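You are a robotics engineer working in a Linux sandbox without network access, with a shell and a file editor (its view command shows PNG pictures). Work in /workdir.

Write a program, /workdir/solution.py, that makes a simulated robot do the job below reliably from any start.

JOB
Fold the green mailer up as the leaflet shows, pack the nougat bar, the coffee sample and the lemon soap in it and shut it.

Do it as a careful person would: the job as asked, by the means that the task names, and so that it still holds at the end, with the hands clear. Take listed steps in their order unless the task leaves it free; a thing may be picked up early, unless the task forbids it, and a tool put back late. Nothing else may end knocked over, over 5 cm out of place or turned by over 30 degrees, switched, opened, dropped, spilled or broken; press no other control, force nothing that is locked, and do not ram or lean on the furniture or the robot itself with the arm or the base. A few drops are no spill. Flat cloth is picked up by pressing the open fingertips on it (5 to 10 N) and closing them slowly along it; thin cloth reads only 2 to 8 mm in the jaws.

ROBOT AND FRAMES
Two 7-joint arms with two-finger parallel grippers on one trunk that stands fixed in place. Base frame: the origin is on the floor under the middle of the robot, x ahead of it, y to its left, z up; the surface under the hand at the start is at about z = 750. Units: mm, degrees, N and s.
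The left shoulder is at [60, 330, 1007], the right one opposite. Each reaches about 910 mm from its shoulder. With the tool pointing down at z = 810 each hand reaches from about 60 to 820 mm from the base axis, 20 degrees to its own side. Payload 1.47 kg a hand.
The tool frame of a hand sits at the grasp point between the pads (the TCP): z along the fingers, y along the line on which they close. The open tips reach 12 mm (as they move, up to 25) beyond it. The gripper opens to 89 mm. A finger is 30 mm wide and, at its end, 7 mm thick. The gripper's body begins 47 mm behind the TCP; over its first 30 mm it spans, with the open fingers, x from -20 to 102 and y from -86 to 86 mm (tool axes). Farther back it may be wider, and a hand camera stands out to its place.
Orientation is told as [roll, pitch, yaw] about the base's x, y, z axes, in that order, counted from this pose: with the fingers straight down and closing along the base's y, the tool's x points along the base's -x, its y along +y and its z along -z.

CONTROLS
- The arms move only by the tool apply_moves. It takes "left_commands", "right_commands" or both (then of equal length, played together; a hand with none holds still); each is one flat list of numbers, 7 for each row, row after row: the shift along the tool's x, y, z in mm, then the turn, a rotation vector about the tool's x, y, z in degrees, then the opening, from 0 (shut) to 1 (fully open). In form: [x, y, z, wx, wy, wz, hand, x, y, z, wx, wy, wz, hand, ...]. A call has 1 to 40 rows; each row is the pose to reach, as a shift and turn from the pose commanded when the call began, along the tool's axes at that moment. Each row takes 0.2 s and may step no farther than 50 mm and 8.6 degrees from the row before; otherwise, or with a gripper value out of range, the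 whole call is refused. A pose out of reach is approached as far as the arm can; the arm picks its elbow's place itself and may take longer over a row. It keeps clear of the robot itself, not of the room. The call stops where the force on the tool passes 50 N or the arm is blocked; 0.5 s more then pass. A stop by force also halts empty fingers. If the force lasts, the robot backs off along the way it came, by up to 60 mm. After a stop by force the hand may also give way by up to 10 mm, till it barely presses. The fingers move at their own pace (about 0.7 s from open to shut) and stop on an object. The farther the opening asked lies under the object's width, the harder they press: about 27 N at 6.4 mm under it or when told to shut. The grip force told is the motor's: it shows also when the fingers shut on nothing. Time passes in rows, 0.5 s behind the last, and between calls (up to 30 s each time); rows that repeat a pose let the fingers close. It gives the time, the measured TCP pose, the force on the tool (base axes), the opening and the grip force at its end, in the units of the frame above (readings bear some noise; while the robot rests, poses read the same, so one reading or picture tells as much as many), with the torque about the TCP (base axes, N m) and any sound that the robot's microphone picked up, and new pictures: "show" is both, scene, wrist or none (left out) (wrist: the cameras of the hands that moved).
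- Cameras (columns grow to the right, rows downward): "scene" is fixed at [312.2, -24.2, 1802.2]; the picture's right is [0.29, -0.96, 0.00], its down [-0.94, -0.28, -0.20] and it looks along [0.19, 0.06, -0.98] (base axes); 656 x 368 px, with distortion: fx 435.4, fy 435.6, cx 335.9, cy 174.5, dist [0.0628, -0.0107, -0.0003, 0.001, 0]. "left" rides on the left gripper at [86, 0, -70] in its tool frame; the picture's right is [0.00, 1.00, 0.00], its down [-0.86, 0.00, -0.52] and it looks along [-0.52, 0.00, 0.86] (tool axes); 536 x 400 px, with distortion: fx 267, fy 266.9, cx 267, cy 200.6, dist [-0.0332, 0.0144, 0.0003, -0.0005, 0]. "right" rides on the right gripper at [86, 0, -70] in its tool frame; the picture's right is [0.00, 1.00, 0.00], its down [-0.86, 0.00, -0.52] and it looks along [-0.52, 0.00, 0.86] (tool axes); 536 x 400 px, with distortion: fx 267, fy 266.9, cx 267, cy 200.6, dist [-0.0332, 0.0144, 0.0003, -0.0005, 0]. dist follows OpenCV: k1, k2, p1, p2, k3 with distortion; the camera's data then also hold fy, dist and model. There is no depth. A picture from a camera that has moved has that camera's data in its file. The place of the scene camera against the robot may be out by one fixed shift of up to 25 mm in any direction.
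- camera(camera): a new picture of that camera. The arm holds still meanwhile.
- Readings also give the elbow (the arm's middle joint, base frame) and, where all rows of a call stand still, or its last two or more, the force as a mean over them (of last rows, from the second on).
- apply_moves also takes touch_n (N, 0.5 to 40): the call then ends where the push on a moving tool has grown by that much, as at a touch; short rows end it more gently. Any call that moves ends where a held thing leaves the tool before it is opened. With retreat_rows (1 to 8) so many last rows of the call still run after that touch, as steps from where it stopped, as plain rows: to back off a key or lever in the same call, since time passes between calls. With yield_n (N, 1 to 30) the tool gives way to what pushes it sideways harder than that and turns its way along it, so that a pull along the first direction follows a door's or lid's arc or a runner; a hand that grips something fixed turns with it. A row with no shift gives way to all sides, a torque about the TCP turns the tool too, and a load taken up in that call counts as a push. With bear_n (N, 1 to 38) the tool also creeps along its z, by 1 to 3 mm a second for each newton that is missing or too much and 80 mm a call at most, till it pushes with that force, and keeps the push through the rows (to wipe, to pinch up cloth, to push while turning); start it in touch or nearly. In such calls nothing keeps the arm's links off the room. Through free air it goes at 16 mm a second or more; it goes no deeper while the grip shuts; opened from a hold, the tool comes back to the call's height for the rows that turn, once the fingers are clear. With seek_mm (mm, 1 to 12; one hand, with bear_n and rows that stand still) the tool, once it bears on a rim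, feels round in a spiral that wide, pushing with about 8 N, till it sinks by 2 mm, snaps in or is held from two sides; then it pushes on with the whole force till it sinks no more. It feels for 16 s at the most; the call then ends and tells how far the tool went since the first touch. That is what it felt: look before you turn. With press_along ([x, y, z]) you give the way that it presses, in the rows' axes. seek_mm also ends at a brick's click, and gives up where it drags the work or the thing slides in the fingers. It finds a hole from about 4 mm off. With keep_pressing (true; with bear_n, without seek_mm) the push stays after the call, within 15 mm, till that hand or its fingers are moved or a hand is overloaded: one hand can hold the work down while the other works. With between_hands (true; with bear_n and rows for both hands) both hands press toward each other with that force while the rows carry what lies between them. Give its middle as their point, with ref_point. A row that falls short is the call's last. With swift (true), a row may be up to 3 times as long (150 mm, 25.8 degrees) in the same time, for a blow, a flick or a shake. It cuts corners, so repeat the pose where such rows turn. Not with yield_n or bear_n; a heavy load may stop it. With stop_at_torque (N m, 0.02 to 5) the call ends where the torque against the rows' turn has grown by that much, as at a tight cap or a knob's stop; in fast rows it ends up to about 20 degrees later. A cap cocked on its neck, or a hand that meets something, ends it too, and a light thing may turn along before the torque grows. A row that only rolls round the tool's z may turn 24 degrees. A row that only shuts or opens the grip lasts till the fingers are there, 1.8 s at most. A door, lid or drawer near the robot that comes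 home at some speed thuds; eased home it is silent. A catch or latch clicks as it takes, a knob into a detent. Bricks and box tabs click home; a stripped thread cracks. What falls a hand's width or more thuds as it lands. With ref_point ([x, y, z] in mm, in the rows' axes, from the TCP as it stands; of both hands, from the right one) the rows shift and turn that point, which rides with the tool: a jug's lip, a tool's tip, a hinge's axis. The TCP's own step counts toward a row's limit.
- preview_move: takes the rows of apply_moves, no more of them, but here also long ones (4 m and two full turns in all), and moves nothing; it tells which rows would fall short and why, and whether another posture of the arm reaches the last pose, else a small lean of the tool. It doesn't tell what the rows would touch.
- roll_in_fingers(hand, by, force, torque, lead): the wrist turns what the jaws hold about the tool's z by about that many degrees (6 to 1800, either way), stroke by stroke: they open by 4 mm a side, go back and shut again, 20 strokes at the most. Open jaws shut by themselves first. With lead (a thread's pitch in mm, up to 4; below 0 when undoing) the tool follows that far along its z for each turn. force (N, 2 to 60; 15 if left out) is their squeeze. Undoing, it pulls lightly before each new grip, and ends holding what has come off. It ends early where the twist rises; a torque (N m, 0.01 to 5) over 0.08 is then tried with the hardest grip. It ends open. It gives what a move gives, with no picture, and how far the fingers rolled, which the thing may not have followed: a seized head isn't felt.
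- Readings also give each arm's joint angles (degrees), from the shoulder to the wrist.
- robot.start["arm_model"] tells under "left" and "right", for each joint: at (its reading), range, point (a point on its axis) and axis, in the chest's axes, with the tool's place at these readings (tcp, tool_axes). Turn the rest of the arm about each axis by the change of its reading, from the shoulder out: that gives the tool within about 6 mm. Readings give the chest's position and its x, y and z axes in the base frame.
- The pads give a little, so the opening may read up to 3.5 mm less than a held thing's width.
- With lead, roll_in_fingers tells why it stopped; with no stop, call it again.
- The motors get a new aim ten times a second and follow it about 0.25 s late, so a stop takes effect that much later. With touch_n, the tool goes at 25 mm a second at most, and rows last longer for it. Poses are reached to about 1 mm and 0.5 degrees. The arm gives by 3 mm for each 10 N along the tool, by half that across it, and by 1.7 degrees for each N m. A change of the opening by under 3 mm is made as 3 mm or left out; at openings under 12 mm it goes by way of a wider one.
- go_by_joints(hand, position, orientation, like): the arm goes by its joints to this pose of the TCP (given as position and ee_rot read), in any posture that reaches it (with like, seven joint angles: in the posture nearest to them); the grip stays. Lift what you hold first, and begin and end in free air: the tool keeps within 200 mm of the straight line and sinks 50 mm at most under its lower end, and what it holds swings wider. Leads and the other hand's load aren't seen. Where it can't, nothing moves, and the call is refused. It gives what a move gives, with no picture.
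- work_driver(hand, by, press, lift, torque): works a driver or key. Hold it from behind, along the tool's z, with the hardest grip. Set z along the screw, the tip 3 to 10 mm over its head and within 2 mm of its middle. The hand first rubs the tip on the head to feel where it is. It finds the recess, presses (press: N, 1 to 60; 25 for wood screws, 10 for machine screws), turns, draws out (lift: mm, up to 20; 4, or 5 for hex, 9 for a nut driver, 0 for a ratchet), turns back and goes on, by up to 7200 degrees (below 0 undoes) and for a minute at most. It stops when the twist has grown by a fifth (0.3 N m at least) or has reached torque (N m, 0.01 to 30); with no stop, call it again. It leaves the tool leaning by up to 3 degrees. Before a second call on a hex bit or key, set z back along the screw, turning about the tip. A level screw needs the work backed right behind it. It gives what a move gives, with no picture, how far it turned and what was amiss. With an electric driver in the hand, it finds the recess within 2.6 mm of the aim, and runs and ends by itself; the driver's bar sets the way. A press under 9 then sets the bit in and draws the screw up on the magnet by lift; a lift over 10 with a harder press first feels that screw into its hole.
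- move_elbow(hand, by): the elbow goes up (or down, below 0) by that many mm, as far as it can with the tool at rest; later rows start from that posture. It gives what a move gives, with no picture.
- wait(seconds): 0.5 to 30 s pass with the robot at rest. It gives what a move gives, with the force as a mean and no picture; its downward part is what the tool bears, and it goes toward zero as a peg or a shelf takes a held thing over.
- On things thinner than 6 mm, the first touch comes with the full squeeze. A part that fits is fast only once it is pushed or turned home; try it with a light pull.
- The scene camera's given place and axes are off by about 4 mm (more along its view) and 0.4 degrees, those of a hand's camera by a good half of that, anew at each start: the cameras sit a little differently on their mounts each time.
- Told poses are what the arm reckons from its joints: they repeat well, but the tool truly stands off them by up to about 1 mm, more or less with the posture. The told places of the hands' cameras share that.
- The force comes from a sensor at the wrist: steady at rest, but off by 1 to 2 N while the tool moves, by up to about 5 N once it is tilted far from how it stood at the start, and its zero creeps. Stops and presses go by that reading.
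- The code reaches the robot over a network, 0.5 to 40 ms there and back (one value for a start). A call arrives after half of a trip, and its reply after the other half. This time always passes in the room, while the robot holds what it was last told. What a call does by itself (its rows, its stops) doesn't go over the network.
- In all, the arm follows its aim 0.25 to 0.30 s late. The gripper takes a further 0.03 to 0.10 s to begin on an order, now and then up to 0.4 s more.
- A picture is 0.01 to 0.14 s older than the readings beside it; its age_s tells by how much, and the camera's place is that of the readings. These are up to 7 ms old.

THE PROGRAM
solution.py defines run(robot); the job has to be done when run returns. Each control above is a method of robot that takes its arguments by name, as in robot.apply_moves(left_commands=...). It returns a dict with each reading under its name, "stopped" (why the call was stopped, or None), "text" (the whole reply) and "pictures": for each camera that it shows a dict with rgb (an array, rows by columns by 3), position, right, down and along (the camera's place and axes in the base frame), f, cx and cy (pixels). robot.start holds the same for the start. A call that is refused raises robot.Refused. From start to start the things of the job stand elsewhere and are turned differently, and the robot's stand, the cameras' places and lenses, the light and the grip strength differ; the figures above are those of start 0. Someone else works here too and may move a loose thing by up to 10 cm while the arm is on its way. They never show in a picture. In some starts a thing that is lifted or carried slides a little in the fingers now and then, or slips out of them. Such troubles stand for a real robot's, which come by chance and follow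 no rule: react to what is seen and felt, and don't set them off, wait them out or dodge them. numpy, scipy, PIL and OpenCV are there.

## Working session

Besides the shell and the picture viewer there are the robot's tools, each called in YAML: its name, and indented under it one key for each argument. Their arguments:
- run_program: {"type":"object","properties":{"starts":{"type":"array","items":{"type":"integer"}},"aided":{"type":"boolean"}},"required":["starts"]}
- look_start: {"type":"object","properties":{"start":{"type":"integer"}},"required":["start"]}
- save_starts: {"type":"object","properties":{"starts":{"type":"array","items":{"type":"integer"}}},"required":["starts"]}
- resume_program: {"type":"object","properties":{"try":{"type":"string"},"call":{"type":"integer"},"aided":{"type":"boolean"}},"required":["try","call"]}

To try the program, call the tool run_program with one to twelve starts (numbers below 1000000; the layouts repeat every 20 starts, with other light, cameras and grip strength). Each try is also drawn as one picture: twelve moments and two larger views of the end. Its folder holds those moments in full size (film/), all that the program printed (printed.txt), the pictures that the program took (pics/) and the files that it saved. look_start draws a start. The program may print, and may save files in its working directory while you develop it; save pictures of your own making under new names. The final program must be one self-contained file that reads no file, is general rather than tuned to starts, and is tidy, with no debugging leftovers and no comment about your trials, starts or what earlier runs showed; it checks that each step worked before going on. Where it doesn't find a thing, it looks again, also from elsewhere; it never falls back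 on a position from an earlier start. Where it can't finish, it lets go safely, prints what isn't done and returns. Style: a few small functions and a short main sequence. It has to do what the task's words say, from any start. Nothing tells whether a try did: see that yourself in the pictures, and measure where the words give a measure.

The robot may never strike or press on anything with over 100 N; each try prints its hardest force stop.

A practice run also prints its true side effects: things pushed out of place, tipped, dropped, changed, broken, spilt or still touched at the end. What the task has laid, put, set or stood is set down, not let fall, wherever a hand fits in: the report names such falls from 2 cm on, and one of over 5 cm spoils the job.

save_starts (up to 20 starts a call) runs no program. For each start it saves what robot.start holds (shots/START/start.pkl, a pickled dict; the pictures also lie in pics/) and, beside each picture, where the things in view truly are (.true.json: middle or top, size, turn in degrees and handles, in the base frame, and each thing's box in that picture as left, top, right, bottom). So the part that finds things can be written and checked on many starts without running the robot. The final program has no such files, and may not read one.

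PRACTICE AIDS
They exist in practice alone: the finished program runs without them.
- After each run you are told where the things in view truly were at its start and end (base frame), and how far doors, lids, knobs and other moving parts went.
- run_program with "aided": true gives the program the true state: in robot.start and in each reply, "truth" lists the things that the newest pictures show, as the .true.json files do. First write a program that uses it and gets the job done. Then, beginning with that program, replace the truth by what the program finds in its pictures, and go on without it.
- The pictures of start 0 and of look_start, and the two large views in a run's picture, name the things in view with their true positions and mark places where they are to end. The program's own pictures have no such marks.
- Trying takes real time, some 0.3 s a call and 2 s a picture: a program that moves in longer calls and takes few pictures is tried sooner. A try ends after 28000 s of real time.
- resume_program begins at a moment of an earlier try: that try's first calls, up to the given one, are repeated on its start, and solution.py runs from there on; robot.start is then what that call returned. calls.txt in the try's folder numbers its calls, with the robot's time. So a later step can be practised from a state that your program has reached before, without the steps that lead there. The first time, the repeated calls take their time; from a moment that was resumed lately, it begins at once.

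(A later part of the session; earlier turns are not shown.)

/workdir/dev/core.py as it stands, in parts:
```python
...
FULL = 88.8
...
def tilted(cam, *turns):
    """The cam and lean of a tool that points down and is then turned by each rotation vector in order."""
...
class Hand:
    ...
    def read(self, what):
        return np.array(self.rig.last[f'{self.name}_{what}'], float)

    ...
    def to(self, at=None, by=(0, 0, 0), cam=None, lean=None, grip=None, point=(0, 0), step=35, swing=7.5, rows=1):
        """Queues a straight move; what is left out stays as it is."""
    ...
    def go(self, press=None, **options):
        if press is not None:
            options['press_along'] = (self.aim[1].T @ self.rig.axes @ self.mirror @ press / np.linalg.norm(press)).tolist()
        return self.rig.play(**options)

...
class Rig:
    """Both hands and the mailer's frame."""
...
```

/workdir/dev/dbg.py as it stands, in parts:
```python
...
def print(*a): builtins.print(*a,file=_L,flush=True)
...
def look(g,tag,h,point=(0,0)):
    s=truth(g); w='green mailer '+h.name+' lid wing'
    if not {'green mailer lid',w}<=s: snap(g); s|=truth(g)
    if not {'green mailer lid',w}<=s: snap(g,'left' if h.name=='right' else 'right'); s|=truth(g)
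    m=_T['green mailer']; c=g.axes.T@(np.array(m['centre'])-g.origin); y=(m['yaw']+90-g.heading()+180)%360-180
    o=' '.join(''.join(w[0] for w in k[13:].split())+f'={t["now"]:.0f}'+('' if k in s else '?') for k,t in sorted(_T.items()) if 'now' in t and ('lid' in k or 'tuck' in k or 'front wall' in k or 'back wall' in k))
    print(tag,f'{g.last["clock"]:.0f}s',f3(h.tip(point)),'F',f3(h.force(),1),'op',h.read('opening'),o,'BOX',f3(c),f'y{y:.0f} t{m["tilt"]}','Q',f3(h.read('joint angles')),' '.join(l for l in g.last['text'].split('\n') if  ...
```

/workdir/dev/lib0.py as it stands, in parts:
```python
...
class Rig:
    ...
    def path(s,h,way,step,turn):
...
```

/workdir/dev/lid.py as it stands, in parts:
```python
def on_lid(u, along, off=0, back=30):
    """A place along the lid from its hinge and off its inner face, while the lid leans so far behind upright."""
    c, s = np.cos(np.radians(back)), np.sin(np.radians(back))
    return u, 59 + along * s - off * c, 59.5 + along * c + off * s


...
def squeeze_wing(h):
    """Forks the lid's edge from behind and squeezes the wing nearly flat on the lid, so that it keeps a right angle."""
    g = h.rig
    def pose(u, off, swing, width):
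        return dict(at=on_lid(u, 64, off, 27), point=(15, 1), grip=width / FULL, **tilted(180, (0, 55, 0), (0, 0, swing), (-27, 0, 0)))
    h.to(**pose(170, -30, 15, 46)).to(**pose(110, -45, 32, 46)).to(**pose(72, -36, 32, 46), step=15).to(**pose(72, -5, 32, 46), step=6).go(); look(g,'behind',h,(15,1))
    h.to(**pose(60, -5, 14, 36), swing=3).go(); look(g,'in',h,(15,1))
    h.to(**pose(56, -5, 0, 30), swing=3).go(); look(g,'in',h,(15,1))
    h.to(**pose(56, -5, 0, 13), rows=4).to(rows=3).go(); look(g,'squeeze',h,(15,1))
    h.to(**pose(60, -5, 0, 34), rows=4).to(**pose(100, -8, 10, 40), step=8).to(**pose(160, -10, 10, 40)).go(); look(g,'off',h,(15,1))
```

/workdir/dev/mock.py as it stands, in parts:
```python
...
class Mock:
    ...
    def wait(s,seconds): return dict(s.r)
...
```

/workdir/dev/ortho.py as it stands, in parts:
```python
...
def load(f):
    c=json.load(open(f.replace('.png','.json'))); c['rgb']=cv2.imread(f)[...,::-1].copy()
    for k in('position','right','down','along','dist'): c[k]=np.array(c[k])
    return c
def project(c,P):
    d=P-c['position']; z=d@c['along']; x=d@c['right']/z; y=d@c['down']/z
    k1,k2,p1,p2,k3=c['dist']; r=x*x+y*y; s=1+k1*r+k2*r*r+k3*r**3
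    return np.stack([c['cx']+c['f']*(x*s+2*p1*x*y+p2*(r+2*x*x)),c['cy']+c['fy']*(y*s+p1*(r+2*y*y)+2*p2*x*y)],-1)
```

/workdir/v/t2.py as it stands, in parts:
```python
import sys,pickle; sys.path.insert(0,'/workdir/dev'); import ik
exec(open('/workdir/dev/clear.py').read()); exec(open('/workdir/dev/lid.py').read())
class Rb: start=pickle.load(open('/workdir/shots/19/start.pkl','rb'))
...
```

resume_program:
  try: "051_start19"
  call: 159
  aided: true

```text
start 19: the program ran to its end; ended at 614 s after 75 calls; force stops 0; side effects: none; picture: runs/056_start19/film.png
truly, at the start (base frame, mm): green mailer middle [435.0, 9.0, 751.0], turned -84.0 degrees; nougat bar middle [524.0, 352.0, 767.0], turned 99.0 degrees; green mailer inside top [439.0, 10.0, 753.0], turned -84.0 degrees; coffee sample middle [514.0, -423.0, 767.0], turned 5.0 degrees; lemon soap middle [499.0, -332.0, 767.0], turned 14.0 degrees; green mailer left outer wall middle [421.0, 131.0, 751.0], turned to -0.0 degrees (shut 90.0, open 0.0); green mailer left back ear middle [508.0, 134.0, 751.0], turned to 0.0 degrees (shut 90.0, open 0.0); green mailer left wall top middle [418.0, 163.0, 751.0], turned to 0.0 degrees (shut 90.0, open 0.0); green mailer left inner wall middle [414.0, 195.0, 751.0], turned to 0.0 degrees (shut 90.0, open 0.0); green mailer back wall middle [522.0, 19.0, 751.0], turned to -0.0 degrees (shut 90.0, open 0.0); green mailer left front ear middle [336.0, 115.0, 751.0], turned to -0.0 degrees (shut 90.0, open 0.0); green mailer front wall middle [348.0, 0.0, 751.0], turned to 0.0 degrees (shut 90.0, open 0.0); green mailer left lid wing middle [598.0, 131.0, 751.0], turned to 0.0 degrees (shut 90.0, open 0.0); green mailer lid middle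 [608.0, 28.0, 751.0], turned to -0.0 degrees (shut 90.0, open 0.0); green mailer right inner wall middle [455.0, -176.0, 751.0], turned to 0.0 degrees (shut 90.0, open 0.0); green mailer right outer wall middle [448.0, -112.0, 751.0], turned to -0.0 degrees (shut 90.0, open 0.0)
truly, at the end (base frame, mm): green mailer middle [307.0, -8.0, 751.0], turned -92.0 degrees; nougat bar middle [309.0, -9.0, 780.0], turned 88.0 degrees; green mailer inside top [311.0, -8.0, 753.0], turned -92.0 degrees; coffee sample middle [312.0, -39.0, 762.0], turned 178.0 degrees; lemon soap middle [314.0, 26.0, 762.0], turned 177.0 degrees; green mailer right lid wing middle [337.0, -94.0, 867.0], turned to 82.2 degrees (shut 90.0, open 0.0); green mailer left lid wing middle [345.0, 81.0, 867.0], turned to 68.8 degrees (shut 90.0, open 0.0); green mailer tuck flap middle [333.0, -9.0, 929.0], turned to 74.5 degrees (shut 90.0, open 0.0); green mailer right wall top middle [303.0, -98.0, 810.0], turned to 87.5 degrees (shut 90.0, open 0.0); green mailer left wall top middle [310.0, 82.0, 809.0], turned to 94.9 degrees (shut 90.0, open 0.0); green mailer lid middle [362.0, -10.0, 867.0], turned to 2.6 degrees (shut 90.0, open 0.0); green mailer right outer wall middle [303.0, -101.0, 781.0], turned to 89.5 degrees (shut 90.0, open 0.0); green mailer right inner wall middle [303.0, -94.0, 781.0], turned to 91.8 degrees (shut 90.0, open 0.0); green mailer left outer wall middle [311.0, 86.0, 781.0], turned to 89.6 degrees (shut 90.0, open 0.0); green mailer right front ear middle [270.0, -96.0, 779.0], turned to 89.5 degrees (shut 90.0, open 0.0); right sample board middle [507.0, -379.0, 754.0], turned 9.0 degrees
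truly, parts that move: green mailer left outer wall turns from 90 (shut) to 0 (open) degrees: -0 at the start, -0 to 90.4 on the way, 89.6 at the end; green mailer left back ear turns from 90 (shut) to 0 (open) degrees: 0 at the start, 0 to 0 on the way, 0 at the end; green mailer left wall top turns from 90 (shut) to 0 (open) degrees: 0 at the start, 0 to 96.5 on the way, 94.9 at the end; green mailer left inner wall turns from 90 (shut) to 0 (open) degrees: 0 at the start, 0 to 88.9 on the way, 85.2 at the end; green mailer back wall turns from 90 (shut) to 0 (open) degrees: -0 at the start, -0 to 91.4 on the way, 90.7 at the end; green mailer left front ear turns from 90 (shut) to 0 (open) degrees: -0 at the start, -0 to 90 on the way, 89.5 at the end; green mailer front wall turns from 90 (shut) to 0 (open) degrees: 0 at the start, 0 to 89.8 on the way, 89.8 at the end; green mailer left lid wing turns from 90 (shut) to 0 (open) degrees: 0 at the start, 0 to 155.4 on the way, 68.8 at the end
```

```bash
cd /workdir && dev/L 170
```

```text
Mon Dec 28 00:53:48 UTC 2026
/workdir/runs/056_start19
holdwall425s |l 89.7 -3.2 35.6 F 0.4 0.2 0.1 |r 269.3 -30.6 299.9 F -0.6 0.6 -0.4 | bw=90 fw=90 lfe=90 liw=89 llw=71 low=90 lwt=92 l=-37 rfe=90 riw=90 rlw=71? row=90 rwt=
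moved   426s |l 89.8 -3.5 35.5 F 0.5 0.1 0.5 |r 269.3 -29.6 299.8 F -0.5 0.7 -0.6 | bw=90 fw=90 lfe=90 liw=89 llw=71 low=90 lwt=92 l=-37 rfe=90 riw=90 rlw=71? row=90 rwt=
behind 432s 73 92 114 F -0.4 0.0 -0.6 op 44.4 bw=90 fw=90 llw=71 l=-28 rlw=71 tf=64? BOX 1 -0 2 y0 t0 Q 22 46 -25 89 60 113 -127 
in 434s 62 92 114 F 0.6 -0.0 0.2 op 35.6 bw=90? fw=90 llw=71 l=-27 rlw=108 tf=64 BOX 0 0 2 y0 t0 Q 29 34 -29 107 66 97 -118 
in 436s 58 93 113 F 0.6 -0.2 -0.1 op 29.5 bw=90? fw=90 llw=71 l=-28 rlw=130 tf=64 BOX 0 1 2 y0 t1 Q 37 24 -33 119 70 82 -110 
squeeze 438s 57 93 114 F 0.4 -0.3 -0.5 op 12.5 bw=90 fw=90 llw=71 l=-28 rlw=157 tf=64 BOX 0 1 2 y0 t0 Q 36 26 -32 117 71 83 -110 
off 441s 161 97 112 F -0.8 -0.5 -0.4 op 40.7 bw=90 fw=90 llw=71 l=-28 rlw=82 tf=64? BOX 1 -0 2 y0 t0 Q 23 33 -35 109 60 101 -123 
holdwall456s |l 270.1 -30.0 299.4 F 0.2 0.4 0.2 |r 90.2 -4.5 34.1 F -1.3 -0.2 -0.6 | bw=90 fw=90 lfe=90 liw=89 llw=71? low=90 lwt=90 l=-28 rfe=90 riw=91 rlw=82 row=90 rwt
moved   457s |l 270.1 -30.0 299.4 F 0.3 0.7 0.4 |r 90.2 -4.6 34.1 F -1.2 -0.4 -0.7 | bw=90 fw=90 lfe=90 liw=89 llw=71? low=90 lwt=90 l=-28 rfe=90 riw=91 rlw=82 row=90 rwt
behind 463s 72 92 114 F -0.4 -0.1 -0.2 op 44.8 bw=90 fw=90 llw=71 l=-28 rlw=82 tf=64? BOX 1 1 2 y0 t0 Q 9 44 -7 90 52 106 -123 
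in 466s 61 93 114 F 0.7 0.1 0.4 op 36.0 bw=90? fw=90 llw=107 l=-28 rlw=82 tf=64 BOX 2 2 2 y0 t0 Q 14 31 -11 108 60 90 -116 
in 468s 57 94 114 F 1.7 0.1 1.2 op 30.8 bw=90? fw=90 llw=129 l=-27 rlw=82 tf=64 BOX 2 2 2 y0 t0 Q 18 21 -12 120 66 76 -109 
squeeze 470s 56 93 114 F 0.9 0.0 0.8 op 13.2 bw=90? fw=90 llw=155 l=-27 rlw=82 tf=64 BOX 1 2 2 y0 t0 Q 18 22 -12 118 65 76 -108 
off 472s 160 97 111 F -0.1 -0.1 0.8 op 40.0 bw=90 fw=90 llw=82 l=-28 rlw=82 tf=64? BOX 1 1 2 y0 t0 Q 7 29 -15 110 54 94 -119 
packed 551.8
presswall560s |l 88.8 -23.4 61.6 F 1.1 -6.8 25.3 | bw=90 fw=90 lfe=90 liw=89 llw=82 low=90 lwt=90 l=-28 rfe=90? riw=92 rlw=82? row=90? rwt=88 tf=64 
astride 564s 9 153 152 F -1.1 0.1 -0.7 op 80.8 bw=90 fw=90 llw=82 l=-28 rlw=82 tf=64 BOX 0 0 1 y0 t0 Q -7 26 49 101 -21 63 140 
fwd 566s 10 100 152 F -1.2 1.3 0.0 op 81.2 bw=91 fw=90 llw=82 l=-20 rlw=82 tf=63 BOX 0 0 1 y0 t0 Q -12 17 55 112 -17 59 141 
psi70 569s 9 30 151 F -1.5 1.4 -1.0 op 75.6 bw=91 fw=90 llw=82 l=18 rlw=82 tf=63 BOX 0 1 1 y0 t0 Q -15 2 60 124 -2 54 135 
psi62 570s 10 18 146 F -1.4 1.0 -0.2 op 75.6 bw=91 fw=90 llw=82 l=26 rlw=82 tf=63 BOX 0 1 1 y0 t0 Q -15 -0 60 126 0 53 134 
psi55 571s 11 11 144 F 1.8 5.2 2.9 op 76.9 bw=91 fw=90 llw=81 l=28 rlw=82 tf=63 BOX 1 -1 2 y-1 t0 Q -14 -2 60 128 2 52 134 
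psi48 573s 13 7 143 F 6.5 8.0 11.9 op 79.2 bw=91 fw=90 llw=80 l=29 rlw=82 tf=63 BOX 2 -5 2 y-4 t0 Q -14 -4 60 130 4 51 134 
psi40 574s 12 4 142 F 10.0 12.3 21.9 op 81.6 bw=91? fw=90 llw=78 l=29 rlw=82 tf=63 BOX 3 -7 2 y-5 t0 Q -13 -6 60 132 6 48 134 
psi30 576s 11 1 137 F 11.6 16.9 31.7 op 84.0 bw=91? fw=90 llw=77 l=29 rlw=82 tf=63 BOX 5 -15 2 y-9 t0 Q -12 -8 60 134 6 46 135 
over 577s 9 8 129 F 13.1 2.1 35.8 op 72.0 bw=91 fw=90 llw=76 l=29 rlw=82 tf=67 BOX 5 -15 1 y-9 t0 Q -14 -4 60 133 1 44 137 
tuck 579s 9 30 102 F 6.3 6.1 18.3 op 66.4 bw=91 fw=90 llw=76 l=22 rlw=82 tf=116 BOX 5 -15 1 y-9 t0 Q -14 9 59 130 -13 44 145 
24 580s 9 29 101 F 6.8 6.6 21.5 op 66.8 bw=91 fw=90 llw=76 l=24 rlw=82 tf=116 BOX 5 -15 1 y-9 t0 Q -14 8 59 130 -13 43 145 
17 582s 8 27 97 F 7.2 8.8 27.5 op 65.9 bw=91 fw=90 llw=76 l=28 rlw=82 tf=122 BOX 5 -15 1 y-9 t0 Q -14 9 59 130 -14 42 146 
10 584s 12 17 97 F 11.5 19.6 34.2 op 78.0 bw=91 fw=90 llw=72 l=29 rlw=82 tf=110 BOX 7 -25 2 y-15 t0 Q -13 7 59 132 -12 43 146 
3 586s 3 -10 97 F 4.5 17.5 42.7 op 67.6 bw=91 fw=90 llw=70 l=29 rlw=82 tf=120 BOX -0 -52 1 y-12 t0 Q -14 0 63 137 -5 39 144 
press5 587s 7 -33 95 F -2.0 2.7 4.7 op 62.4 bw=91 fw=90 llw=69 l=26 rlw=82 tf=127 BOX 5 -77 1 y-7 t0 Q -14 -2 63 136 2 44 138 
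press12 589s 7 -32 94 F -0.4 -1.2 11.9 op 62.4 bw=91 fw=90 llw=69 l=27 rlw=82 tf=127 BOX 5 -77 1 y-7 t0 Q -13 -2 63 137 2 43 138 
press20 591s 7 -32 94 F 3.6 -4.7 21.0 op 62.4 bw=91 fw=90 llw=69 l=27 rlw=82 tf=127 BOX 5 -77 2 y-7 t0 Q -13 -2 63 137 1 43 139 
up 594s 6 -33 117 F -1.1 0.2 -0.6 op 60.1 bw=91 fw=90 llw=69 l=3 rlw=82 tf=86 BOX 7 -95 1 y-2 t0 Q -12 -7 61 135 7 47 135 
up 595s 7 -33 217 F -0.8 0.1 -0.8 op 60.1 bw=91 fw=90 llw=69 l=3 rlw=82 tf=74 BOX 7 -95 1 y-2 t0 Q -8 -18 53 125 15 66 127 
end 614s 269 -32 300 F -1.2 0.1 -1.1 op 60.1 bw=91? fw=90? llw=69 l=3 rlw=82 tf=74 BOX 7 -95 1 y-2 t0 Q 6 -32 4 129 2 83 9 
```

```bash
cd /workdir && grep " 43[0-9]\.\| 44[0-2]\." runs/056_start19/calls.txt | grep apply; cat > dev/e13.py <<'E'
def main(robot):
    g=Rig(robot); L,R=g.hands; h=R
    g.origin=np.array([400.,0,750]); L.grip=0
    def pose(u, off, swing, width):
        return dict(at=on_lid(u, 64, off, 27), point=(15, 1), grip=width / FULL, **tilted(180, (0, 55, 0), (0, 0, swing), (-27, 0, 0)))
    for u,w,t in ((56,13,15),(48,12,0),(48,12,15),(42,7,0),(42,0,0),(42,0,15)):
        h.to(**pose(u, -5, 0, 30), step=6).to(**pose(u, -5, 0, w), rows=4).to(rows=3).go(); look(g,f'sq{u},{w},{t}',h,(15,1))
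        if t: wait(g,t); look(g,'waited',h,(15,1))
        h.to(**pose(u, -5, 0, 34), rows=4).to(**pose(100, -8, 10, 46), step=8).go(); look(g,'  off',h,(15,1))
        h.to(**pose(72, -5, 25, 46), step=8).to(**pose(60, -5, 14, 36), swing=3)
    h.rows=[]; wait(g,30); look(g,'later',h)
E
dev/B prim lid shut e13
```

```text
163 431.9 s apply_moves
164 434.3 s apply_moves
165 436.2 s apply_moves
166 438.2 s apply_moves
167 441.1 s apply_moves
```

resume_program:
  try: "056_start19"
  call: 165
  aided: true

```text
start 19: the program ran to its end; ended at 557 s after 17 calls; force stops 0; side effects: sample box left side is still touched; sample box left inner is still touched; picture: runs/057_start19/film.png
truly, at the start (base frame, mm): green mailer middle [435.0, 9.0, 751.0], turned -84.0 degrees; nougat bar middle [524.0, 352.0, 767.0], turned 99.0 degrees; green mailer inside top [439.0, 10.0, 753.0], turned -84.0 degrees; coffee sample middle [514.0, -423.0, 767.0], turned 5.0 degrees; lemon soap middle [499.0, -332.0, 767.0], turned 14.0 degrees; green mailer left outer wall middle [421.0, 131.0, 751.0], turned to -0.0 degrees (shut 90.0, open 0.0); green mailer left back ear middle [508.0, 134.0, 751.0], turned to 0.0 degrees (shut 90.0, open 0.0); green mailer left wall top middle [418.0, 163.0, 751.0], turned to 0.0 degrees (shut 90.0, open 0.0); green mailer left inner wall middle [414.0, 195.0, 751.0], turned to 0.0 degrees (shut 90.0, open 0.0); green mailer back wall middle [522.0, 19.0, 751.0], turned to -0.0 degrees (shut 90.0, open 0.0); green mailer left front ear middle [336.0, 115.0, 751.0], turned to -0.0 degrees (shut 90.0, open 0.0); green mailer front wall middle [348.0, 0.0, 751.0], turned to 0.0 degrees (shut 90.0, open 0.0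); green mailer left lid wing middle [598.0, 131.0, 751.0], turned to 0.0 degrees (shut 90.0, open 0.0); green mailer lid middle [608.0, 28.0, 751.0], turned to -0.0 degrees (shut 90.0, open 0.0); green mailer right inner wall middle [455.0, -176.0, 751.0], turned to 0.0 degrees (shut 90.0, open 0.0); green mailer right outer wall middle [448.0, -112.0, 751.0], turned to -0.0 degrees (shut 90.0, open 0.0)
truly, at the end (base frame, mm): green mailer middle [400.0, 0.0, 752.0], turned -90.0 degrees; nougat bar middle [524.0, 352.0, 767.0], turned 99.0 degrees; green mailer inside top [404.0, 0.0, 753.0], turned -90.0 degrees; coffee sample middle [514.0, -423.0, 767.0], turned 5.0 degrees; lemon soap middle [499.0, -332.0, 767.0], turned 14.0 degrees; green mailer left wall top middle [400.0, 90.0, 809.0], turned to 91.5 degrees (shut 90.0, open 0.0); green mailer left inner wall middle [400.0, 87.0, 781.0], turned to 88.9 degrees (shut 90.0, open 0.0); green mailer left outer wall middle [400.0, 93.0, 781.0], turned to 89.6 degrees (shut 90.0, open 0.0); green mailer right lid wing middle [469.0, -77.0, 871.0], turned to 103.5 degrees (shut 90.0, open 0.0); green mailer front wall middle [341.0, -1.0, 780.0], turned to 89.8 degrees (shut 90.0, open 0.0); green mailer right wall top middle [401.0, -91.0, 810.0], turned to 88.9 degrees (shut 90.0, open 0.0); green mailer left lid wing middle [469.0, 89.0, 871.0], turned to 70.4 degrees (shut 90.0, open 0.0); green mailer right back ear middle [433.0, -90.0, 779.0], turned to 89.5 degrees (shut 90.0, open 0.0); green mailer back wall middle [459.0, 0.0, 781.0], turned to 90.0 degrees (shut 90.0, open 0.0); green mailer right outer wall middle [401.0, -94.0, 781.0], turned to 89.5 degrees (shut 90.0, open 0.0); green mailer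 right inner wall middle [401.0, -87.0, 781.0], turned to 90.4 degrees (shut 90.0, open 0.0)
truly, parts that move: green mailer left outer wall turns from 90 (shut) to 0 (open) degrees: -0 at the start, -0 to 90.3 on the way, 89.6 at the end; green mailer left back ear turns from 90 (shut) to 0 (open) degrees: 0 at the start, 0 to 0 on the way, 0 at the end; green mailer left wall top turns from 90 (shut) to 0 (open) degrees: 0 at the start, 0 to 91.7 on the way, 91.5 at the end; green mailer left inner wall turns from 90 (shut) to 0 (open) degrees: 0 at the start, 0 to 89 on the way, 88.9 at the end; green mailer back wall turns from 90 (shut) to 0 (open) degrees: -0 at the start, -0 to 90.7 on the way, 90 at the end; green mailer left front ear turns from 90 (shut) to 0 (open) degrees: -0 at the start, -0 to 89.8 on the way, 89.5 at the end; green mailer front wall turns from 90 (shut) to 0 (open) degrees: 0 at the start, 0 to 89.8 on the way, 89.8 at the end; green mailer left lid wing turns from 90 (shut) to 0 (open) degrees: 0 at the start, 0 to 70.8 on the way, 70.4 at the end
```

```bash
cd /workdir && dev/L 120
```

```text
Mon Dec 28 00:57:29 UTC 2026
/workdir/runs/057_start19
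sq56,13,15 439s 56 93 114 F -0.9 -0.9 -0.8 op 13.6 bw=90 fw=90 llw=71 l=-28 rlw=156 tf=64 BOX 1 1 2 y0 t0 Q 36 25 -32 11
waited 455s 56 93 114 F -1.0 -1.0 -1.1 op 14.0 bw=90 fw=90 llw=71 l=-28 rlw=156 tf=64 BOX 0 1 2 y0 t0 Q 36 25 -32 118 71
  off 458s 100 95 113 F -0.6 -0.2 -0.3 op 45.6 bw=90 fw=90 llw=71 l=-28 rlw=87 tf=64? BOX 0 0 2 y0 t0 Q 28 30 -32 112 64
sq48,12,0 462s 48 92 114 F 0.3 -0.3 -0.1 op 12.5 bw=91 fw=90 llw=71 l=-28 rlw=163 tf=64 BOX 0 1 2 y0 t0 Q 36 25 -31 118 
  off 465s 100 96 113 F -0.6 -0.3 -0.4 op 47.2 bw=90 fw=90 llw=71 l=-29 rlw=90 tf=64? BOX 0 0 2 y0 t0 Q 29 30 -33 112 64
sq48,12,15 470s 48 92 114 F 0.2 0.1 -0.4 op 10.8 bw=91 fw=90 llw=71 l=-28 rlw=166 tf=63 BOX 0 0 2 y0 t1 Q 37 26 -32 117 
waited 485s 48 92 115 F -0.0 -0.2 -0.3 op 10.4 bw=91 fw=90 llw=71 l=-28 rlw=166 tf=63 BOX 0 0 2 y0 t1 Q 37 26 -32 117 71
  off 489s 101 95 112 F -0.8 -0.4 -0.2 op 46.8 bw=91 fw=90 llw=71 l=-28 rlw=98 tf=63? BOX 0 0 2 y0 t0 Q 28 30 -32 112 64
sq42,7,0 493s 42 93 114 F -0.2 -1.0 0.0 op 8.4 bw=91 fw=90 llw=71 l=-28 rlw=172 tf=63 BOX 0 1 2 y0 t0 Q 36 26 -30 117 72
  off 496s 100 95 113 F -1.2 -0.6 -0.2 op 45.6 bw=91 fw=90 llw=70 l=-29 rlw=100 tf=63? BOX 0 0 2 y0 t0 Q 29 31 -32 111 6
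sq42,0,0 501s 42 95 113 F 1.7 -2.1 3.0 op 8.0 bw=90 fw=90 llw=70 l=-28 rlw=172 tf=63 BOX -1 2 2 y1 t0 Q 36 27 -31 116 72
  off 504s 100 94 113 F -1.1 -0.5 -0.2 op 44.8 bw=90 fw=90 llw=70 l=-28 rlw=101 tf=63? BOX 0 0 2 y0 t0 Q 29 31 -34 112 6
sq42,0,15 508s 42 95 113 F 0.1 -2.5 1.9 op 8.0 bw=90 fw=90 llw=70 l=-28 rlw=172 tf=63 BOX 0 2 2 y1 t0 Q 35 27 -30 116 72
waited 524s 42 95 113 F 0.4 -2.2 1.6 op 8.0 bw=90 fw=90 llw=70 l=-28 rlw=172 tf=63 BOX 0 1 2 y1 t0 Q 35 27 -30 116 72 83
  off 527s 100 95 113 F -1.1 -0.7 -0.3 op 46.1 bw=90 fw=90 llw=70 l=-28 rlw=104 tf=63? BOX 0 0 2 y0 t0 Q 28 30 -32 112 6
later 557s 113 68 113 F -1.1 -0.5 -0.4 op 46.1 bw=90 fw=90 llw=70 l=-28 rlw=104 tf=63? BOX 0 0 2 y0 t0 Q 28 30 -32 112 6
```

```bash
cd /workdir
python3 - <<'E'
s=open('dev/lid.py').read()
s=s.replace("""h.to(**pose(56, -5, 0, 30), swing=3).go(); look(g,'in',h,(15,1))
    h.to(**pose(56, -5, 0, 13), rows=4).to(rows=3).go(); look(g,'squeeze',h,(15,1))
    h.to(**pose(60, -5, 0, 34), rows=4)""","""h.to(**pose(47, -5, 0, 30), swing=3, step=6)
    h.to(**pose(47, -5, 0, 11), rows=4).to(rows=3).go(); wait(g,12); look(g,'squeeze',h,(15,1))
    h.to(**pose(50, -5, 0, 34), rows=4)""").replace("swing=3).go(); look(g,'in',h,(15,1))","swing=3)").replace("step=6).go(); look(g,'behind',h,(15,1))","step=6)")
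open('dev/lid.py','w').write(s)
E
dev/B prim lid shut e12
```

```text
(no output)
```

resume_program:
  try: "051_start19"
  call: 159
  aided: true

```text
start 19: the program ran to its end; ended at 632 s after 74 calls; force stops 0; side effects: none; picture: runs/058_start19/film.png
truly, at the start (base frame, mm): green mailer middle [435.0, 9.0, 751.0], turned -84.0 degrees; nougat bar middle [524.0, 352.0, 767.0], turned 99.0 degrees; green mailer inside top [439.0, 10.0, 753.0], turned -84.0 degrees; coffee sample middle [514.0, -423.0, 767.0], turned 5.0 degrees; lemon soap middle [499.0, -332.0, 767.0], turned 14.0 degrees; green mailer left outer wall middle [421.0, 131.0, 751.0], turned to -0.0 degrees (shut 90.0, open 0.0); green mailer left back ear middle [508.0, 134.0, 751.0], turned to 0.0 degrees (shut 90.0, open 0.0); green mailer left wall top middle [418.0, 163.0, 751.0], turned to 0.0 degrees (shut 90.0, open 0.0); green mailer left inner wall middle [414.0, 195.0, 751.0], turned to 0.0 degrees (shut 90.0, open 0.0); green mailer back wall middle [522.0, 19.0, 751.0], turned to -0.0 degrees (shut 90.0, open 0.0); green mailer left front ear middle [336.0, 115.0, 751.0], turned to -0.0 degrees (shut 90.0, open 0.0); green mailer front wall middle [348.0, 0.0, 751.0], turned to 0.0 degrees (shut 90.0, open 0.0); green mailer left lid wing middle [598.0, 131.0, 751.0], turned to 0.0 degrees (shut 90.0, open 0.0); green mailer lid middle [608.0, 28.0, 751.0], turned to -0.0 degrees (shut 90.0, open 0.0); green mailer right inner wall middle [455.0, -176.0, 751.0], turned to 0.0 degrees (shut 90.0, open 0.0); green mailer right outer wall middle [448.0, -112.0, 751.0], turned to -0.0 degrees (shut 90.0, open 0.0)
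truly, at the end (base frame, mm): green mailer middle [402.0, -1.0, 751.0], turned -91.0 degrees; green mailer right wall top middle [401.0, -92.0, 810.0], turned to 87.4 degrees (shut 90.0, open 0.0); green mailer left wall top middle [403.0, 89.0, 810.0], turned to 90.4 degrees (shut 90.0, open 0.0); green mailer right outer wall middle [401.0, -95.0, 781.0], turned to 89.5 degrees (shut 90.0, open 0.0); green mailer right inner wall middle [401.0, -88.0, 781.0], turned to 91.9 degrees (shut 90.0, open 0.0); green mailer right lid wing middle [401.0, -80.0, 786.0], turned to 98.6 degrees (shut 90.0, open 0.0); green mailer left outer wall middle [403.0, 92.0, 781.0], turned to 89.5 degrees (shut 90.0, open 0.0); green mailer left lid wing middle [403.0, 77.0, 786.0], turned to 99.4 degrees (shut 90.0, open 0.0); green mailer left inner wall middle [403.0, 85.0, 781.0], turned to 88.9 degrees (shut 90.0, open 0.0); right sample board middle [507.0, -379.0, 754.0], turned 9.0 degrees; left sample board middle [524.0, 352.0, 754.0], turned 96.0 degrees; green mailer lid middle [402.0, -1.0, 807.0], turned to 91.0 degrees (shut 90.0, open 0.0); green mailer front wall middle [343.0, -1.0, 780.0], turned to 89.1 degrees (shut 90.0, open 0.0); green mailer tuck flap middle [346.0, -1.0, 779.0], turned to 88.6 degrees (shut 90.0, open 0.0); green mailer back wall middle [460.0, -2.0, 781.0], turned to 91.3 degrees (shut 90.0, open 0.0)
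truly, parts that move: green mailer left outer wall turns from 90 (shut) to 0 (open) degrees: -0 at the start, -0 to 90.4 on the way, 89.5 at the end; green mailer left back ear turns from 90 (shut) to 0 (open) degrees: 0 at the start, 0 to 0 on the way, 0 at the end; green mailer left wall top turns from 90 (shut) to 0 (open) degrees: 0 at the start, 0 to 91.7 on the way, 90.4 at the end; green mailer left inner wall turns from 90 (shut) to 0 (open) degrees: 0 at the start, 0 to 88.9 on the way, 88.9 at the end; green mailer back wall turns from 90 (shut) to 0 (open) degrees: -0 at the start, -0 to 91.3 on the way, 91.3 at the end; green mailer left front ear turns from 90 (shut) to 0 (open) degrees: -0 at the start, -0 to 90 on the way, 89.5 at the end; green mailer front wall turns from 90 (shut) to 0 (open) degrees: 0 at the start, 0 to 89.8 on the way, 89.1 at the end; green mailer left lid wing turns from 90 (shut) to 0 (open) degrees: 0 at the start, 0 to 166.1 on the way, 99.4 at the end
```

```bash
cd /workdir && dev/L 230 | sed 's/ Q [-0-9 ]*/ /' | grep -v "^holdwall\|^moved"
```

```text
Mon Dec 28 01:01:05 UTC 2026
/workdir/runs/058_start19
squeeze 450s 48 93 114 F 1.2 -0.0 0.1 op 11.2 bw=90 fw=90 llw=71 l=-27 rlw=165 tf=64 BOX 0 1 3 y1 t1 
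off 453s 160 97 112 F -0.8 -0.1 -0.6 op 40.5 bw=90 fw=90 llw=71 l=-28 rlw=99 tf=64? BOX 1 -0 2 y0 t0 
squeeze 491s 48 93 114 F 1.9 0.5 1.1 op 10.4 bw=90 fw=90 llw=166 l=-27 rlw=99 tf=64 BOX 1 1 2 y0 t0 
off 495s 159 98 112 F 0.0 -0.3 0.7 op 40.5 bw=90 fw=90 llw=100 l=-28 rlw=99 tf=64? BOX 1 1 2 y0 t0 
packed 573.2
presswall582s |l 89.7 -22.3 61.1 F 1.2 -6.1 24.5 | bw=90 fw=90 lfe=90 liw=89 llw=100 low=90 lwt=90 l=-29 rfe=90? riw=92 rlw=99? row=90? rwt=88 tf=63 
astride 586s 8 153 152 F -1.0 0.3 -0.7 op 81.2 bw=90 fw=90 llw=100 l=-29 rlw=99 tf=63 BOX 0 1 1 y0 t0 
fwd 588s 10 100 152 F -1.0 0.7 -0.8 op 81.2 bw=91 fw=90 llw=100 l=-19 rlw=99 tf=63 BOX 0 1 1 y0 t0 
psi70 591s 10 30 151 F -0.5 1.2 -0.9 op 75.2 bw=91 fw=90 llw=100 l=19 rlw=99 tf=63 BOX 0 1 1 y0 t0 
psi62 592s 9 18 146 F -1.6 1.5 -1.0 op 75.6 bw=91 fw=90 llw=100 l=26 rlw=99 tf=63 BOX 0 1 1 y0 t0 
psi55 593s 9 8 141 F -1.6 0.9 0.2 op 75.6 bw=91 fw=90 llw=100 l=32 rlw=99 tf=63 BOX 0 1 1 y0 t0 
psi48 594s 10 -2 133 F -0.7 2.0 -0.5 op 75.6 bw=91? fw=90 llw=100 l=40 rlw=99 tf=63 BOX 0 1 1 y0 t0 
psi40 595s 9 -12 124 F -1.9 2.0 0.1 op 75.6 bw=91? fw=90 llw=100 l=47 rlw=99 tf=63 BOX 0 1 1 y0 t0 
psi30 596s 10 -22 111 F -1.5 2.0 0.0 op 75.6 bw=91? fw=90 llw=100 l=57 rlw=99 tf=63 BOX 0 1 1 y0 t0 
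over 598s 10 -10 105 F -1.0 0.2 1.1 op 61.6 bw=91? fw=90 llw=99 l=56 rlw=99 tf=63 BOX 0 1 1 y0 t0 
tuck 599s 10 16 89 F -1.5 -2.9 1.3 op 60.3 bw=91? fw=90 llw=99 l=60 rlw=99 tf=108 BOX 0 1 1 y0 t0 
24 601s 10 16 86 F -0.8 -1.3 4.2 op 60.8 bw=91? fw=90 llw=99 l=61 rlw=99 tf=108 BOX 0 1 1 y0 t0 
17 602s 10 13 80 F 0.7 -0.6 5.5 op 61.2 bw=91? fw=90 llw=99 l=67 rlw=99 tf=107 BOX 0 1 1 y0 t0 
10 603s 10 -4 75 F -0.9 2.4 0.8 op 72.8 bw=91? fw=89 llw=99 l=76 rlw=99 tf=100 BOX 0 1 1 y0 t0 
3 605s 10 -35 67 F -1.3 1.2 -0.4 op 60.1 bw=91? fw=89 llw=99 l=85 rlw=99 tf=94 BOX 0 1 1 y-1 t0 
press5 607s 10 -36 61 F -0.9 1.1 0.8 op 60.1 bw=91? fw=89 llw=99 l=89 rlw=99 tf=91 BOX 0 1 1 y-1 t0 
press12 609s 9 -30 54 F 2.3 4.3 10.3 op 62.0 bw=91? fw=89 llw=99 l=91 rlw=99 tf=88 BOX 0 1 1 y-1 t0 
press20 610s 8 -33 42 F -1.4 2.7 3.4 op 62.9 bw=91? fw=89 llw=99 l=91 rlw=99 tf=89 BOX 0 1 1 y-1 t0 
up 613s 10 -36 67 F -1.0 0.3 -1.1 op 59.6 bw=91? fw=89 llw=99 l=91 rlw=99 tf=89 BOX 0 1 1 y-1 t0 
up 614s 8 -36 168 F -0.6 0.4 -1.3 op 59.6 bw=91 fw=89 llw=99 l=91 rlw=99 tf=89 BOX 0 1 1 y-1 t0 
end 632s 268 -30 301 F -1.3 0.1 -1.2 op 59.6 bw=91? fw=89? llw=99 l=91 rlw=99 tf=89? BOX 0 1 1 y-1 t0 
```

View /workdir/runs/058_start19/film.png

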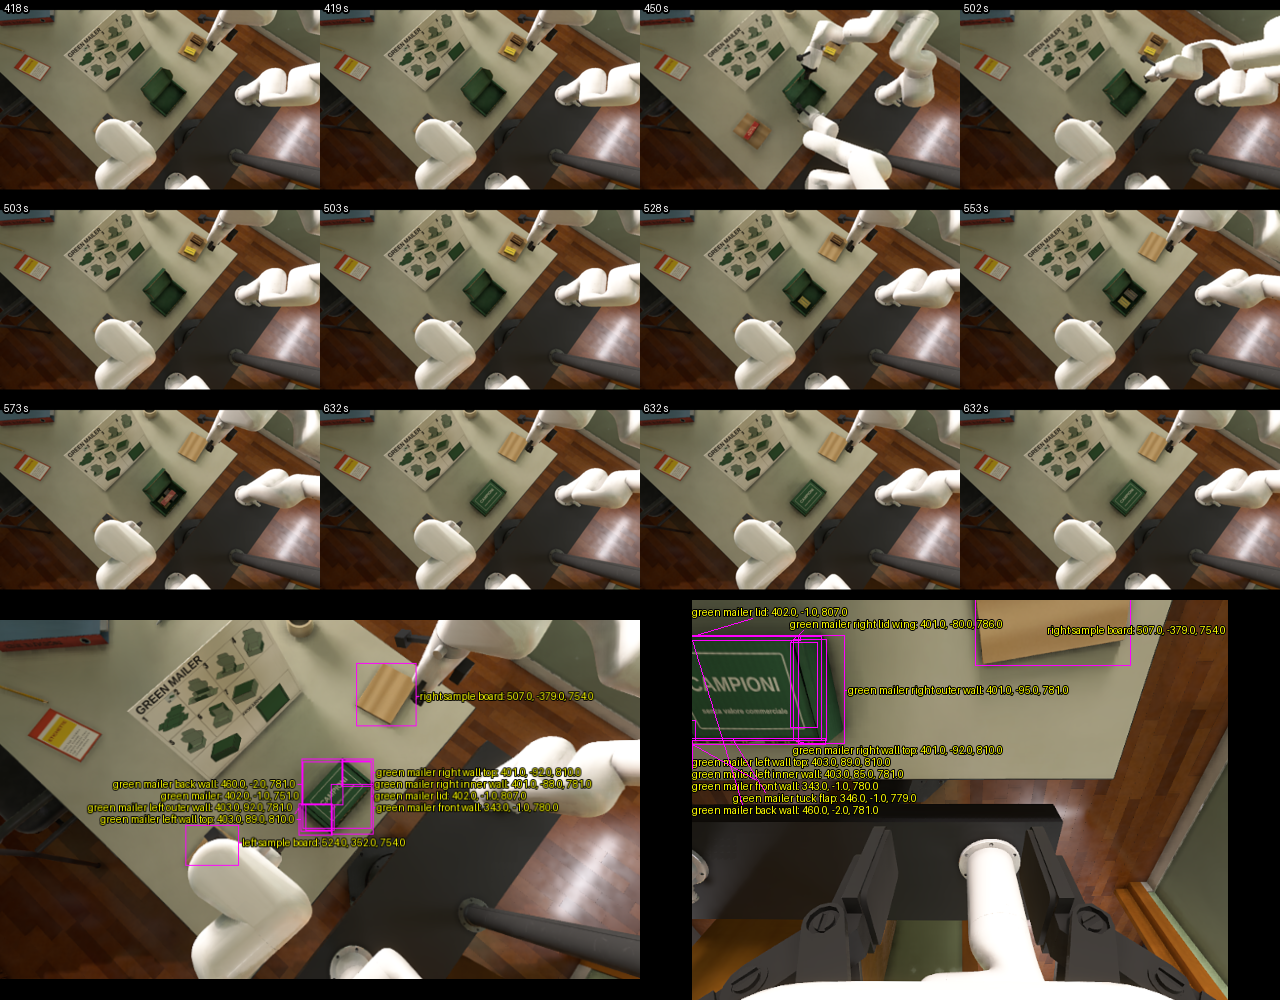

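```bash
cd /workdir
cp -r dev dev_ctx5a; ls shots/0/pics; cat shots/0/pics/000_scene.json; python3 -c "
import json;t=json.load(open('/workdir/shots/0/pics/000_scene.true.json'));t=t if isinstance(t,list) else t['things']
for x in t: print(x)" | cut -c1-260; cat dev/ortho.py; ls dev
```

```text
000_left.json
000_left.png
000_left.true.json
000_right.json
000_right.png
000_right.true.json
000_scene.json
000_scene.png
000_scene.true.json
{"position": [312.2, -24.2, 1802.2], "right": [0.2908, -0.9568, 0.0], "down": [-0.9379, -0.285, -0.1978], "along": [0.1893, 0.0575, -0.9802], "f": 435.4, "cx": 335.9, "cy": 174.5, "fy": 435.6, "dist": [0.0628, -0.0107, -0.0003, 0.001, 0], "model": "radial", "age_s": 0.106}{'name': 'green mailer', 'centre': [433.0, 37.0, 751.0], 'size': [186.0, 118.0, 3.0], 'yaw': -125.0, 'tilt': 0, 'foot_top_z': [750.0, 753.0], 'box': [283, 158, 370, 249]}
{'name': 'nougat bar', 'centre': [454.0, 427.0, 767.0], 'size': [105.0, 32.0, 18.0], 'yaw': -165.0, 'tilt': 0, 'foot_top_z': [758.0, 776.0]}
{'name': 'green mailer inside', 'top': [436.0, 35.0, 753.0], 'size': [142.0, 91.0], 'yaw': -125.0}
{'name': 'coffee sample', 'centre': [655.0, -264.0, 767.0], 'size': [75.0, 48.0, 18.0], 'yaw': 125.0, 'tilt': 0, 'foot_top_z': [758.0, 776.0], 'box': [454, 137, 492, 165]}
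{'name': 'lemon soap', 'centre': [583.0, -322.0, 767.0], 'size': [68.0, 44.0, 18.0], 'yaw': 134.0, 'tilt': 0, 'foot_top_z': [758.0, 776.0], 'box': [471, 171, 508, 198]}
{'name': 'green mailer left front ear', 'centre': [428.0, 182.0, 751.0], 'handles': [[443.0, 197.0, 751.0]], 'moves': 'turns', 'axis': [0.82, -0.57, 0.0], 'pivot': [411.0, 162.0, 751.0], 'now': -0.0, 'shut_open': [90.0, 0.0], 'box': [257, 173, 283, 202]}
{'name': 'green mailer left outer wall', 'centre': [503.0, 138.0, 751.0], 'moves': 'turns', 'axis': [0.82, -0.57, 0.0], 'pivot': [486.0, 114.0, 751.0], 'now': -0.0, 'shut_open': [90.0, 0.0], 'box': [274, 140, 321, 187]}
{'name': 'green mailer left wall top', 'centre': [521.0, 165.0, 751.0], 'moves': 'turns', 'axis': [0.82, -0.57, 0.0], 'pivot': [519.0, 162.0, 751.0], 'now': 0.0, 'shut_open': [90.0, 0.0], 'box': [269, 139, 306, 166]}
{'name': 'green mailer front wall', 'centre': [361.0, 87.0, 751.0], 'moves': 'turns', 'axis': [0.57, 0.82, 0.0], 'pivot': [385.0, 71.0, 751.0], 'now': 0.0, 'shut_open': [90.0, 0.0], 'box': [264, 189, 329, 264]}
{'name': 'green mailer left inner wall', 'centre': [539.0, 191.0, 751.0], 'handles': [[551.0, 208.0, 751.0]], 'moves': 'turns', 'axis': [0.82, -0.57, 0.0], 'pivot': [523.0, 167.0, 751.0], 'now': 0.0, 'shut_open': [90.0, 0.0], 'box': [266, 122, 304, 165]}
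{'name': 'green mailer right back ear', 'centre': [438.0, -107.0, 751.0], 'handles': [[423.0, -122.0, 751.0]], 'moves': 'turns', 'axis': [-0.82, 0.57, 0.0], 'pivot': [455.0, -87.0, 751.0], 'now': 0.0, 'shut_open': [90.0, 0.0], 'box': [370, 203, 396, 233]}
{'name': 'green mailer right inner wall', 'centre': [327.0, -116.0, 751.0], 'handles': [[315.0, -133.0, 751.0]], 'moves': 'turns', 'axis': [-0.82, 0.57, 0.0], 'pivot': [343.0, -93.0, 751.0], 'now': 0.0, 'shut_open': [90.0, 0.0], 'box': [349, 240, 400, 289]}
{'name': 'green mailer right lid wing', 'centre': [519.0, -148.0, 751.0], 'handles': [[518.0, -171.0, 751.0]], 'moves': 'turns', 'axis': [-0.82, 0.57, 0.0], 'pivot': [529.0, -128.0, 751.0], 'now': 0.0, 'shut_open': [90.0, 0.0], 'box': [387, 172, 427, 204]}
{'name': 'green mailer right wall top', 'centre': [345.0, -90.0, 751.0], 'moves': 'turns', 'axis': [-0.82, 0.57, 0.0], 'pivot': [347.0, -87.0, 751.0], 'now': 0.0, 'shut_open': [90.0, 0.0], 'box': [347, 238, 386, 270]}
{'name': 'green mailer right outer wall', 'centre': [363.0, -63.0, 751.0], 'moves': 'turns', 'axis': [-0.82, 0.57, 0.0], 'pivot': [380.0, -39.0, 751.0], 'now': -0.0, 'shut_open': [90.0, 0.0], 'box': [331, 218, 386, 269]}
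{'name': 'green mailer left back ear', 'centre': [570.0, 84.0, 751.0], 'handles': [[579.0, 103.0, 751.0]], 'moves': 'turns', 'axis': [0.82, -0.57, 0.0], 'pivot': [557.0, 61.0, 751.0], 'now': 0.0, 'shut_open': [90.0, 0.0], 'box': [311, 132, 340, 158]}
import json,cv2,numpy as np
def load(f):
    c=json.load(open(f.replace('.png','.json'))); c['rgb']=cv2.imread(f)[...,::-1].copy()
    for k in('position','right','down','along','dist'): c[k]=np.array(c[k])
    return c
def project(c,P):
    d=P-c['position']; z=d@c['along']; x=d@c['right']/z; y=d@c['down']/z
    k1,k2,p1,p2,k3=c['dist']; r=x*x+y*y; s=1+k1*r+k2*r*r+k3*r**3
    return np.stack([c['cx']+c['f']*(x*s+2*p1*x*y+p2*(r+2*x*x)),c['cy']+c['fy']*(y*s+p1*(r+2*y*y)+2*p2*x*y)],-1)
B
L
V
clear.py
core.py
dbg.py
e1.py
e10.py
e11.py
e12.py
e13.py
e2.py
e3.py
e4.py
e5.py
e6.py
e7.py
e8.py
e9.py
geo.py
ik.py
lib0.py
lib1.py
lid.py
mock.py
model.py
ortho.py
prim.py
shut.py
```

```bash
cd /workdir && nproc && python3 - <<'E'
import json,glob,sys,cv2,numpy as np
sys.path.insert(0,'dev'); import ortho
names=set(); tiles=[]
for n in range(20):
    T={}
    for f in glob.glob(f'shots/{n}/pics/*.true.json'):
        t=json.load(open(f))
        for x in (t if isinstance(t,list) else t['things']): T[x['name']]=x
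    o=f'{n:2d}'
    for k in ('green mailer','left sample board','right sample board'):
        o+=' | '+('%4.0f %4.0f %4.0f'%(*T[k]['centre'][:2],T[k]['yaw']) if k in T else ' '*14)
    print(o,[ (k,v['centre'][:2]) for k,v in T.items() if not any(w in k for w in('mailer','board','nougat','coffee s','soap'))])
    c=ortho.load(f'shots/{n}/pics/000_scene.png')
    X,Y=np.meshgrid(np.arange(1100,150,-4.),np.arange(700,-580,-4.),indexing='ij')
    m=ortho.project(c,np.stack([X,Y,750+0*X],-1)).astype(np.float32)
    im=cv2.remap(c['rgb'],m[...,0],m[...,1],cv2.INTER_LINEAR)[...,::-1].copy()
    cv2.putText(im,str(n),(3,16),0,.6,(0,255,255),2); tiles.append(im)
cv2.imwrite('v/a.png',np.vstack([np.hstack(tiles[i:i+5]) for i in range(0,20,5)]))
E
```

```text
2
 0 |  433   37 -125 |                |                []
 1 |  401    0  -90 |  548  311  -45 |                []
 2 |  397   13  -89 |                |  483 -276  -39 []
 3 |  473   60  -96 |                |  585 -267 -124 []
 4 |  495   72  -56 |                |  569 -277  -34 []
 5 |  374  -45  -73 |                |  413 -363 -177 []
 6 |  421   24  -83 |                |                []
 7 |  430  -49  -91 |                |  454 -425  -98 []
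 8 |  415   31  -76 |                |                []
 9 |  445   29  -70 |                |  507 -325   42 []
10 |  368  -86  -95 |                |  454 -383  -60 []
11 |  530   62 -101 |                |  602 -205  159 []
12 |  519  157  -70 |                |                []
13 |  397  216  -66 |  567  599  159 |                []
14 |  477   40  -70 |                |  641 -327  -60 []
15 |  402  -50   20 |  509  295 -111 |  462 -347 -151 []
16 |  387   22  -85 |                |                []
17 |  427   79 -109 |                |                []
18 |  385   72  -83 |                |                []
19 |  435    9  -84 |                |                []
```

View /workdir/v/a.png

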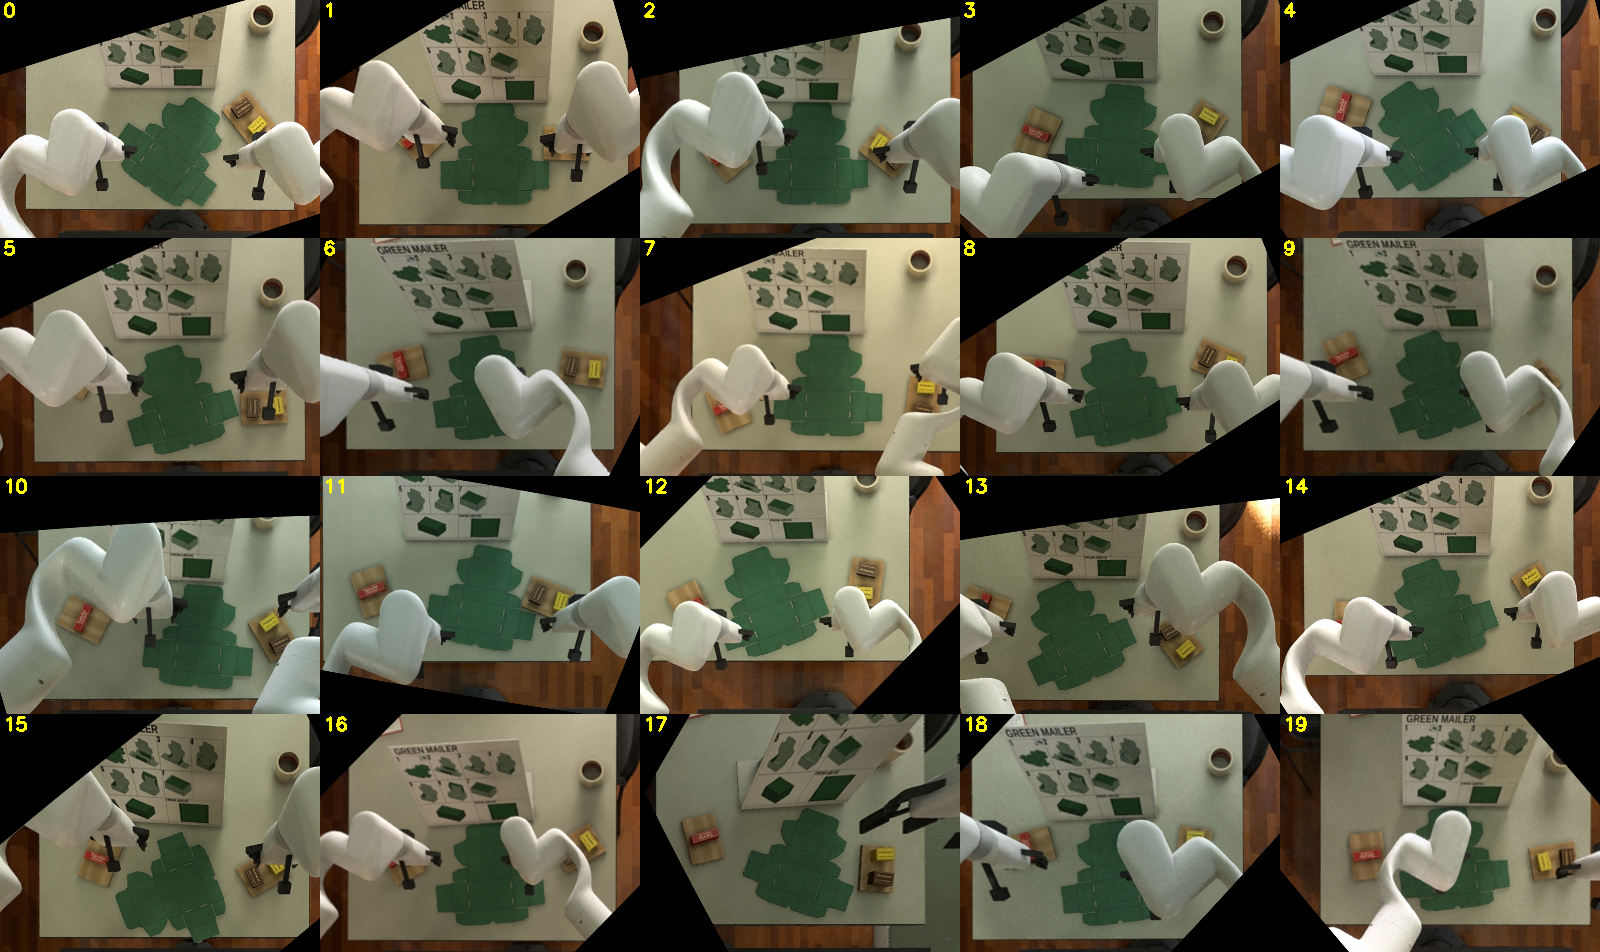

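```bash
cd /workdir && python3 - <<'E'
import cv2,numpy as np
im=[cv2.imread(f'shots/{n}/pics/000_{c}.png') for n in (2,11,13) for c in('left','right')]
cv2.imwrite('v/a.png',np.vstack([np.hstack(im[0::2]),np.hstack(im[1::2])]))
E
```

```text
(no output)
```

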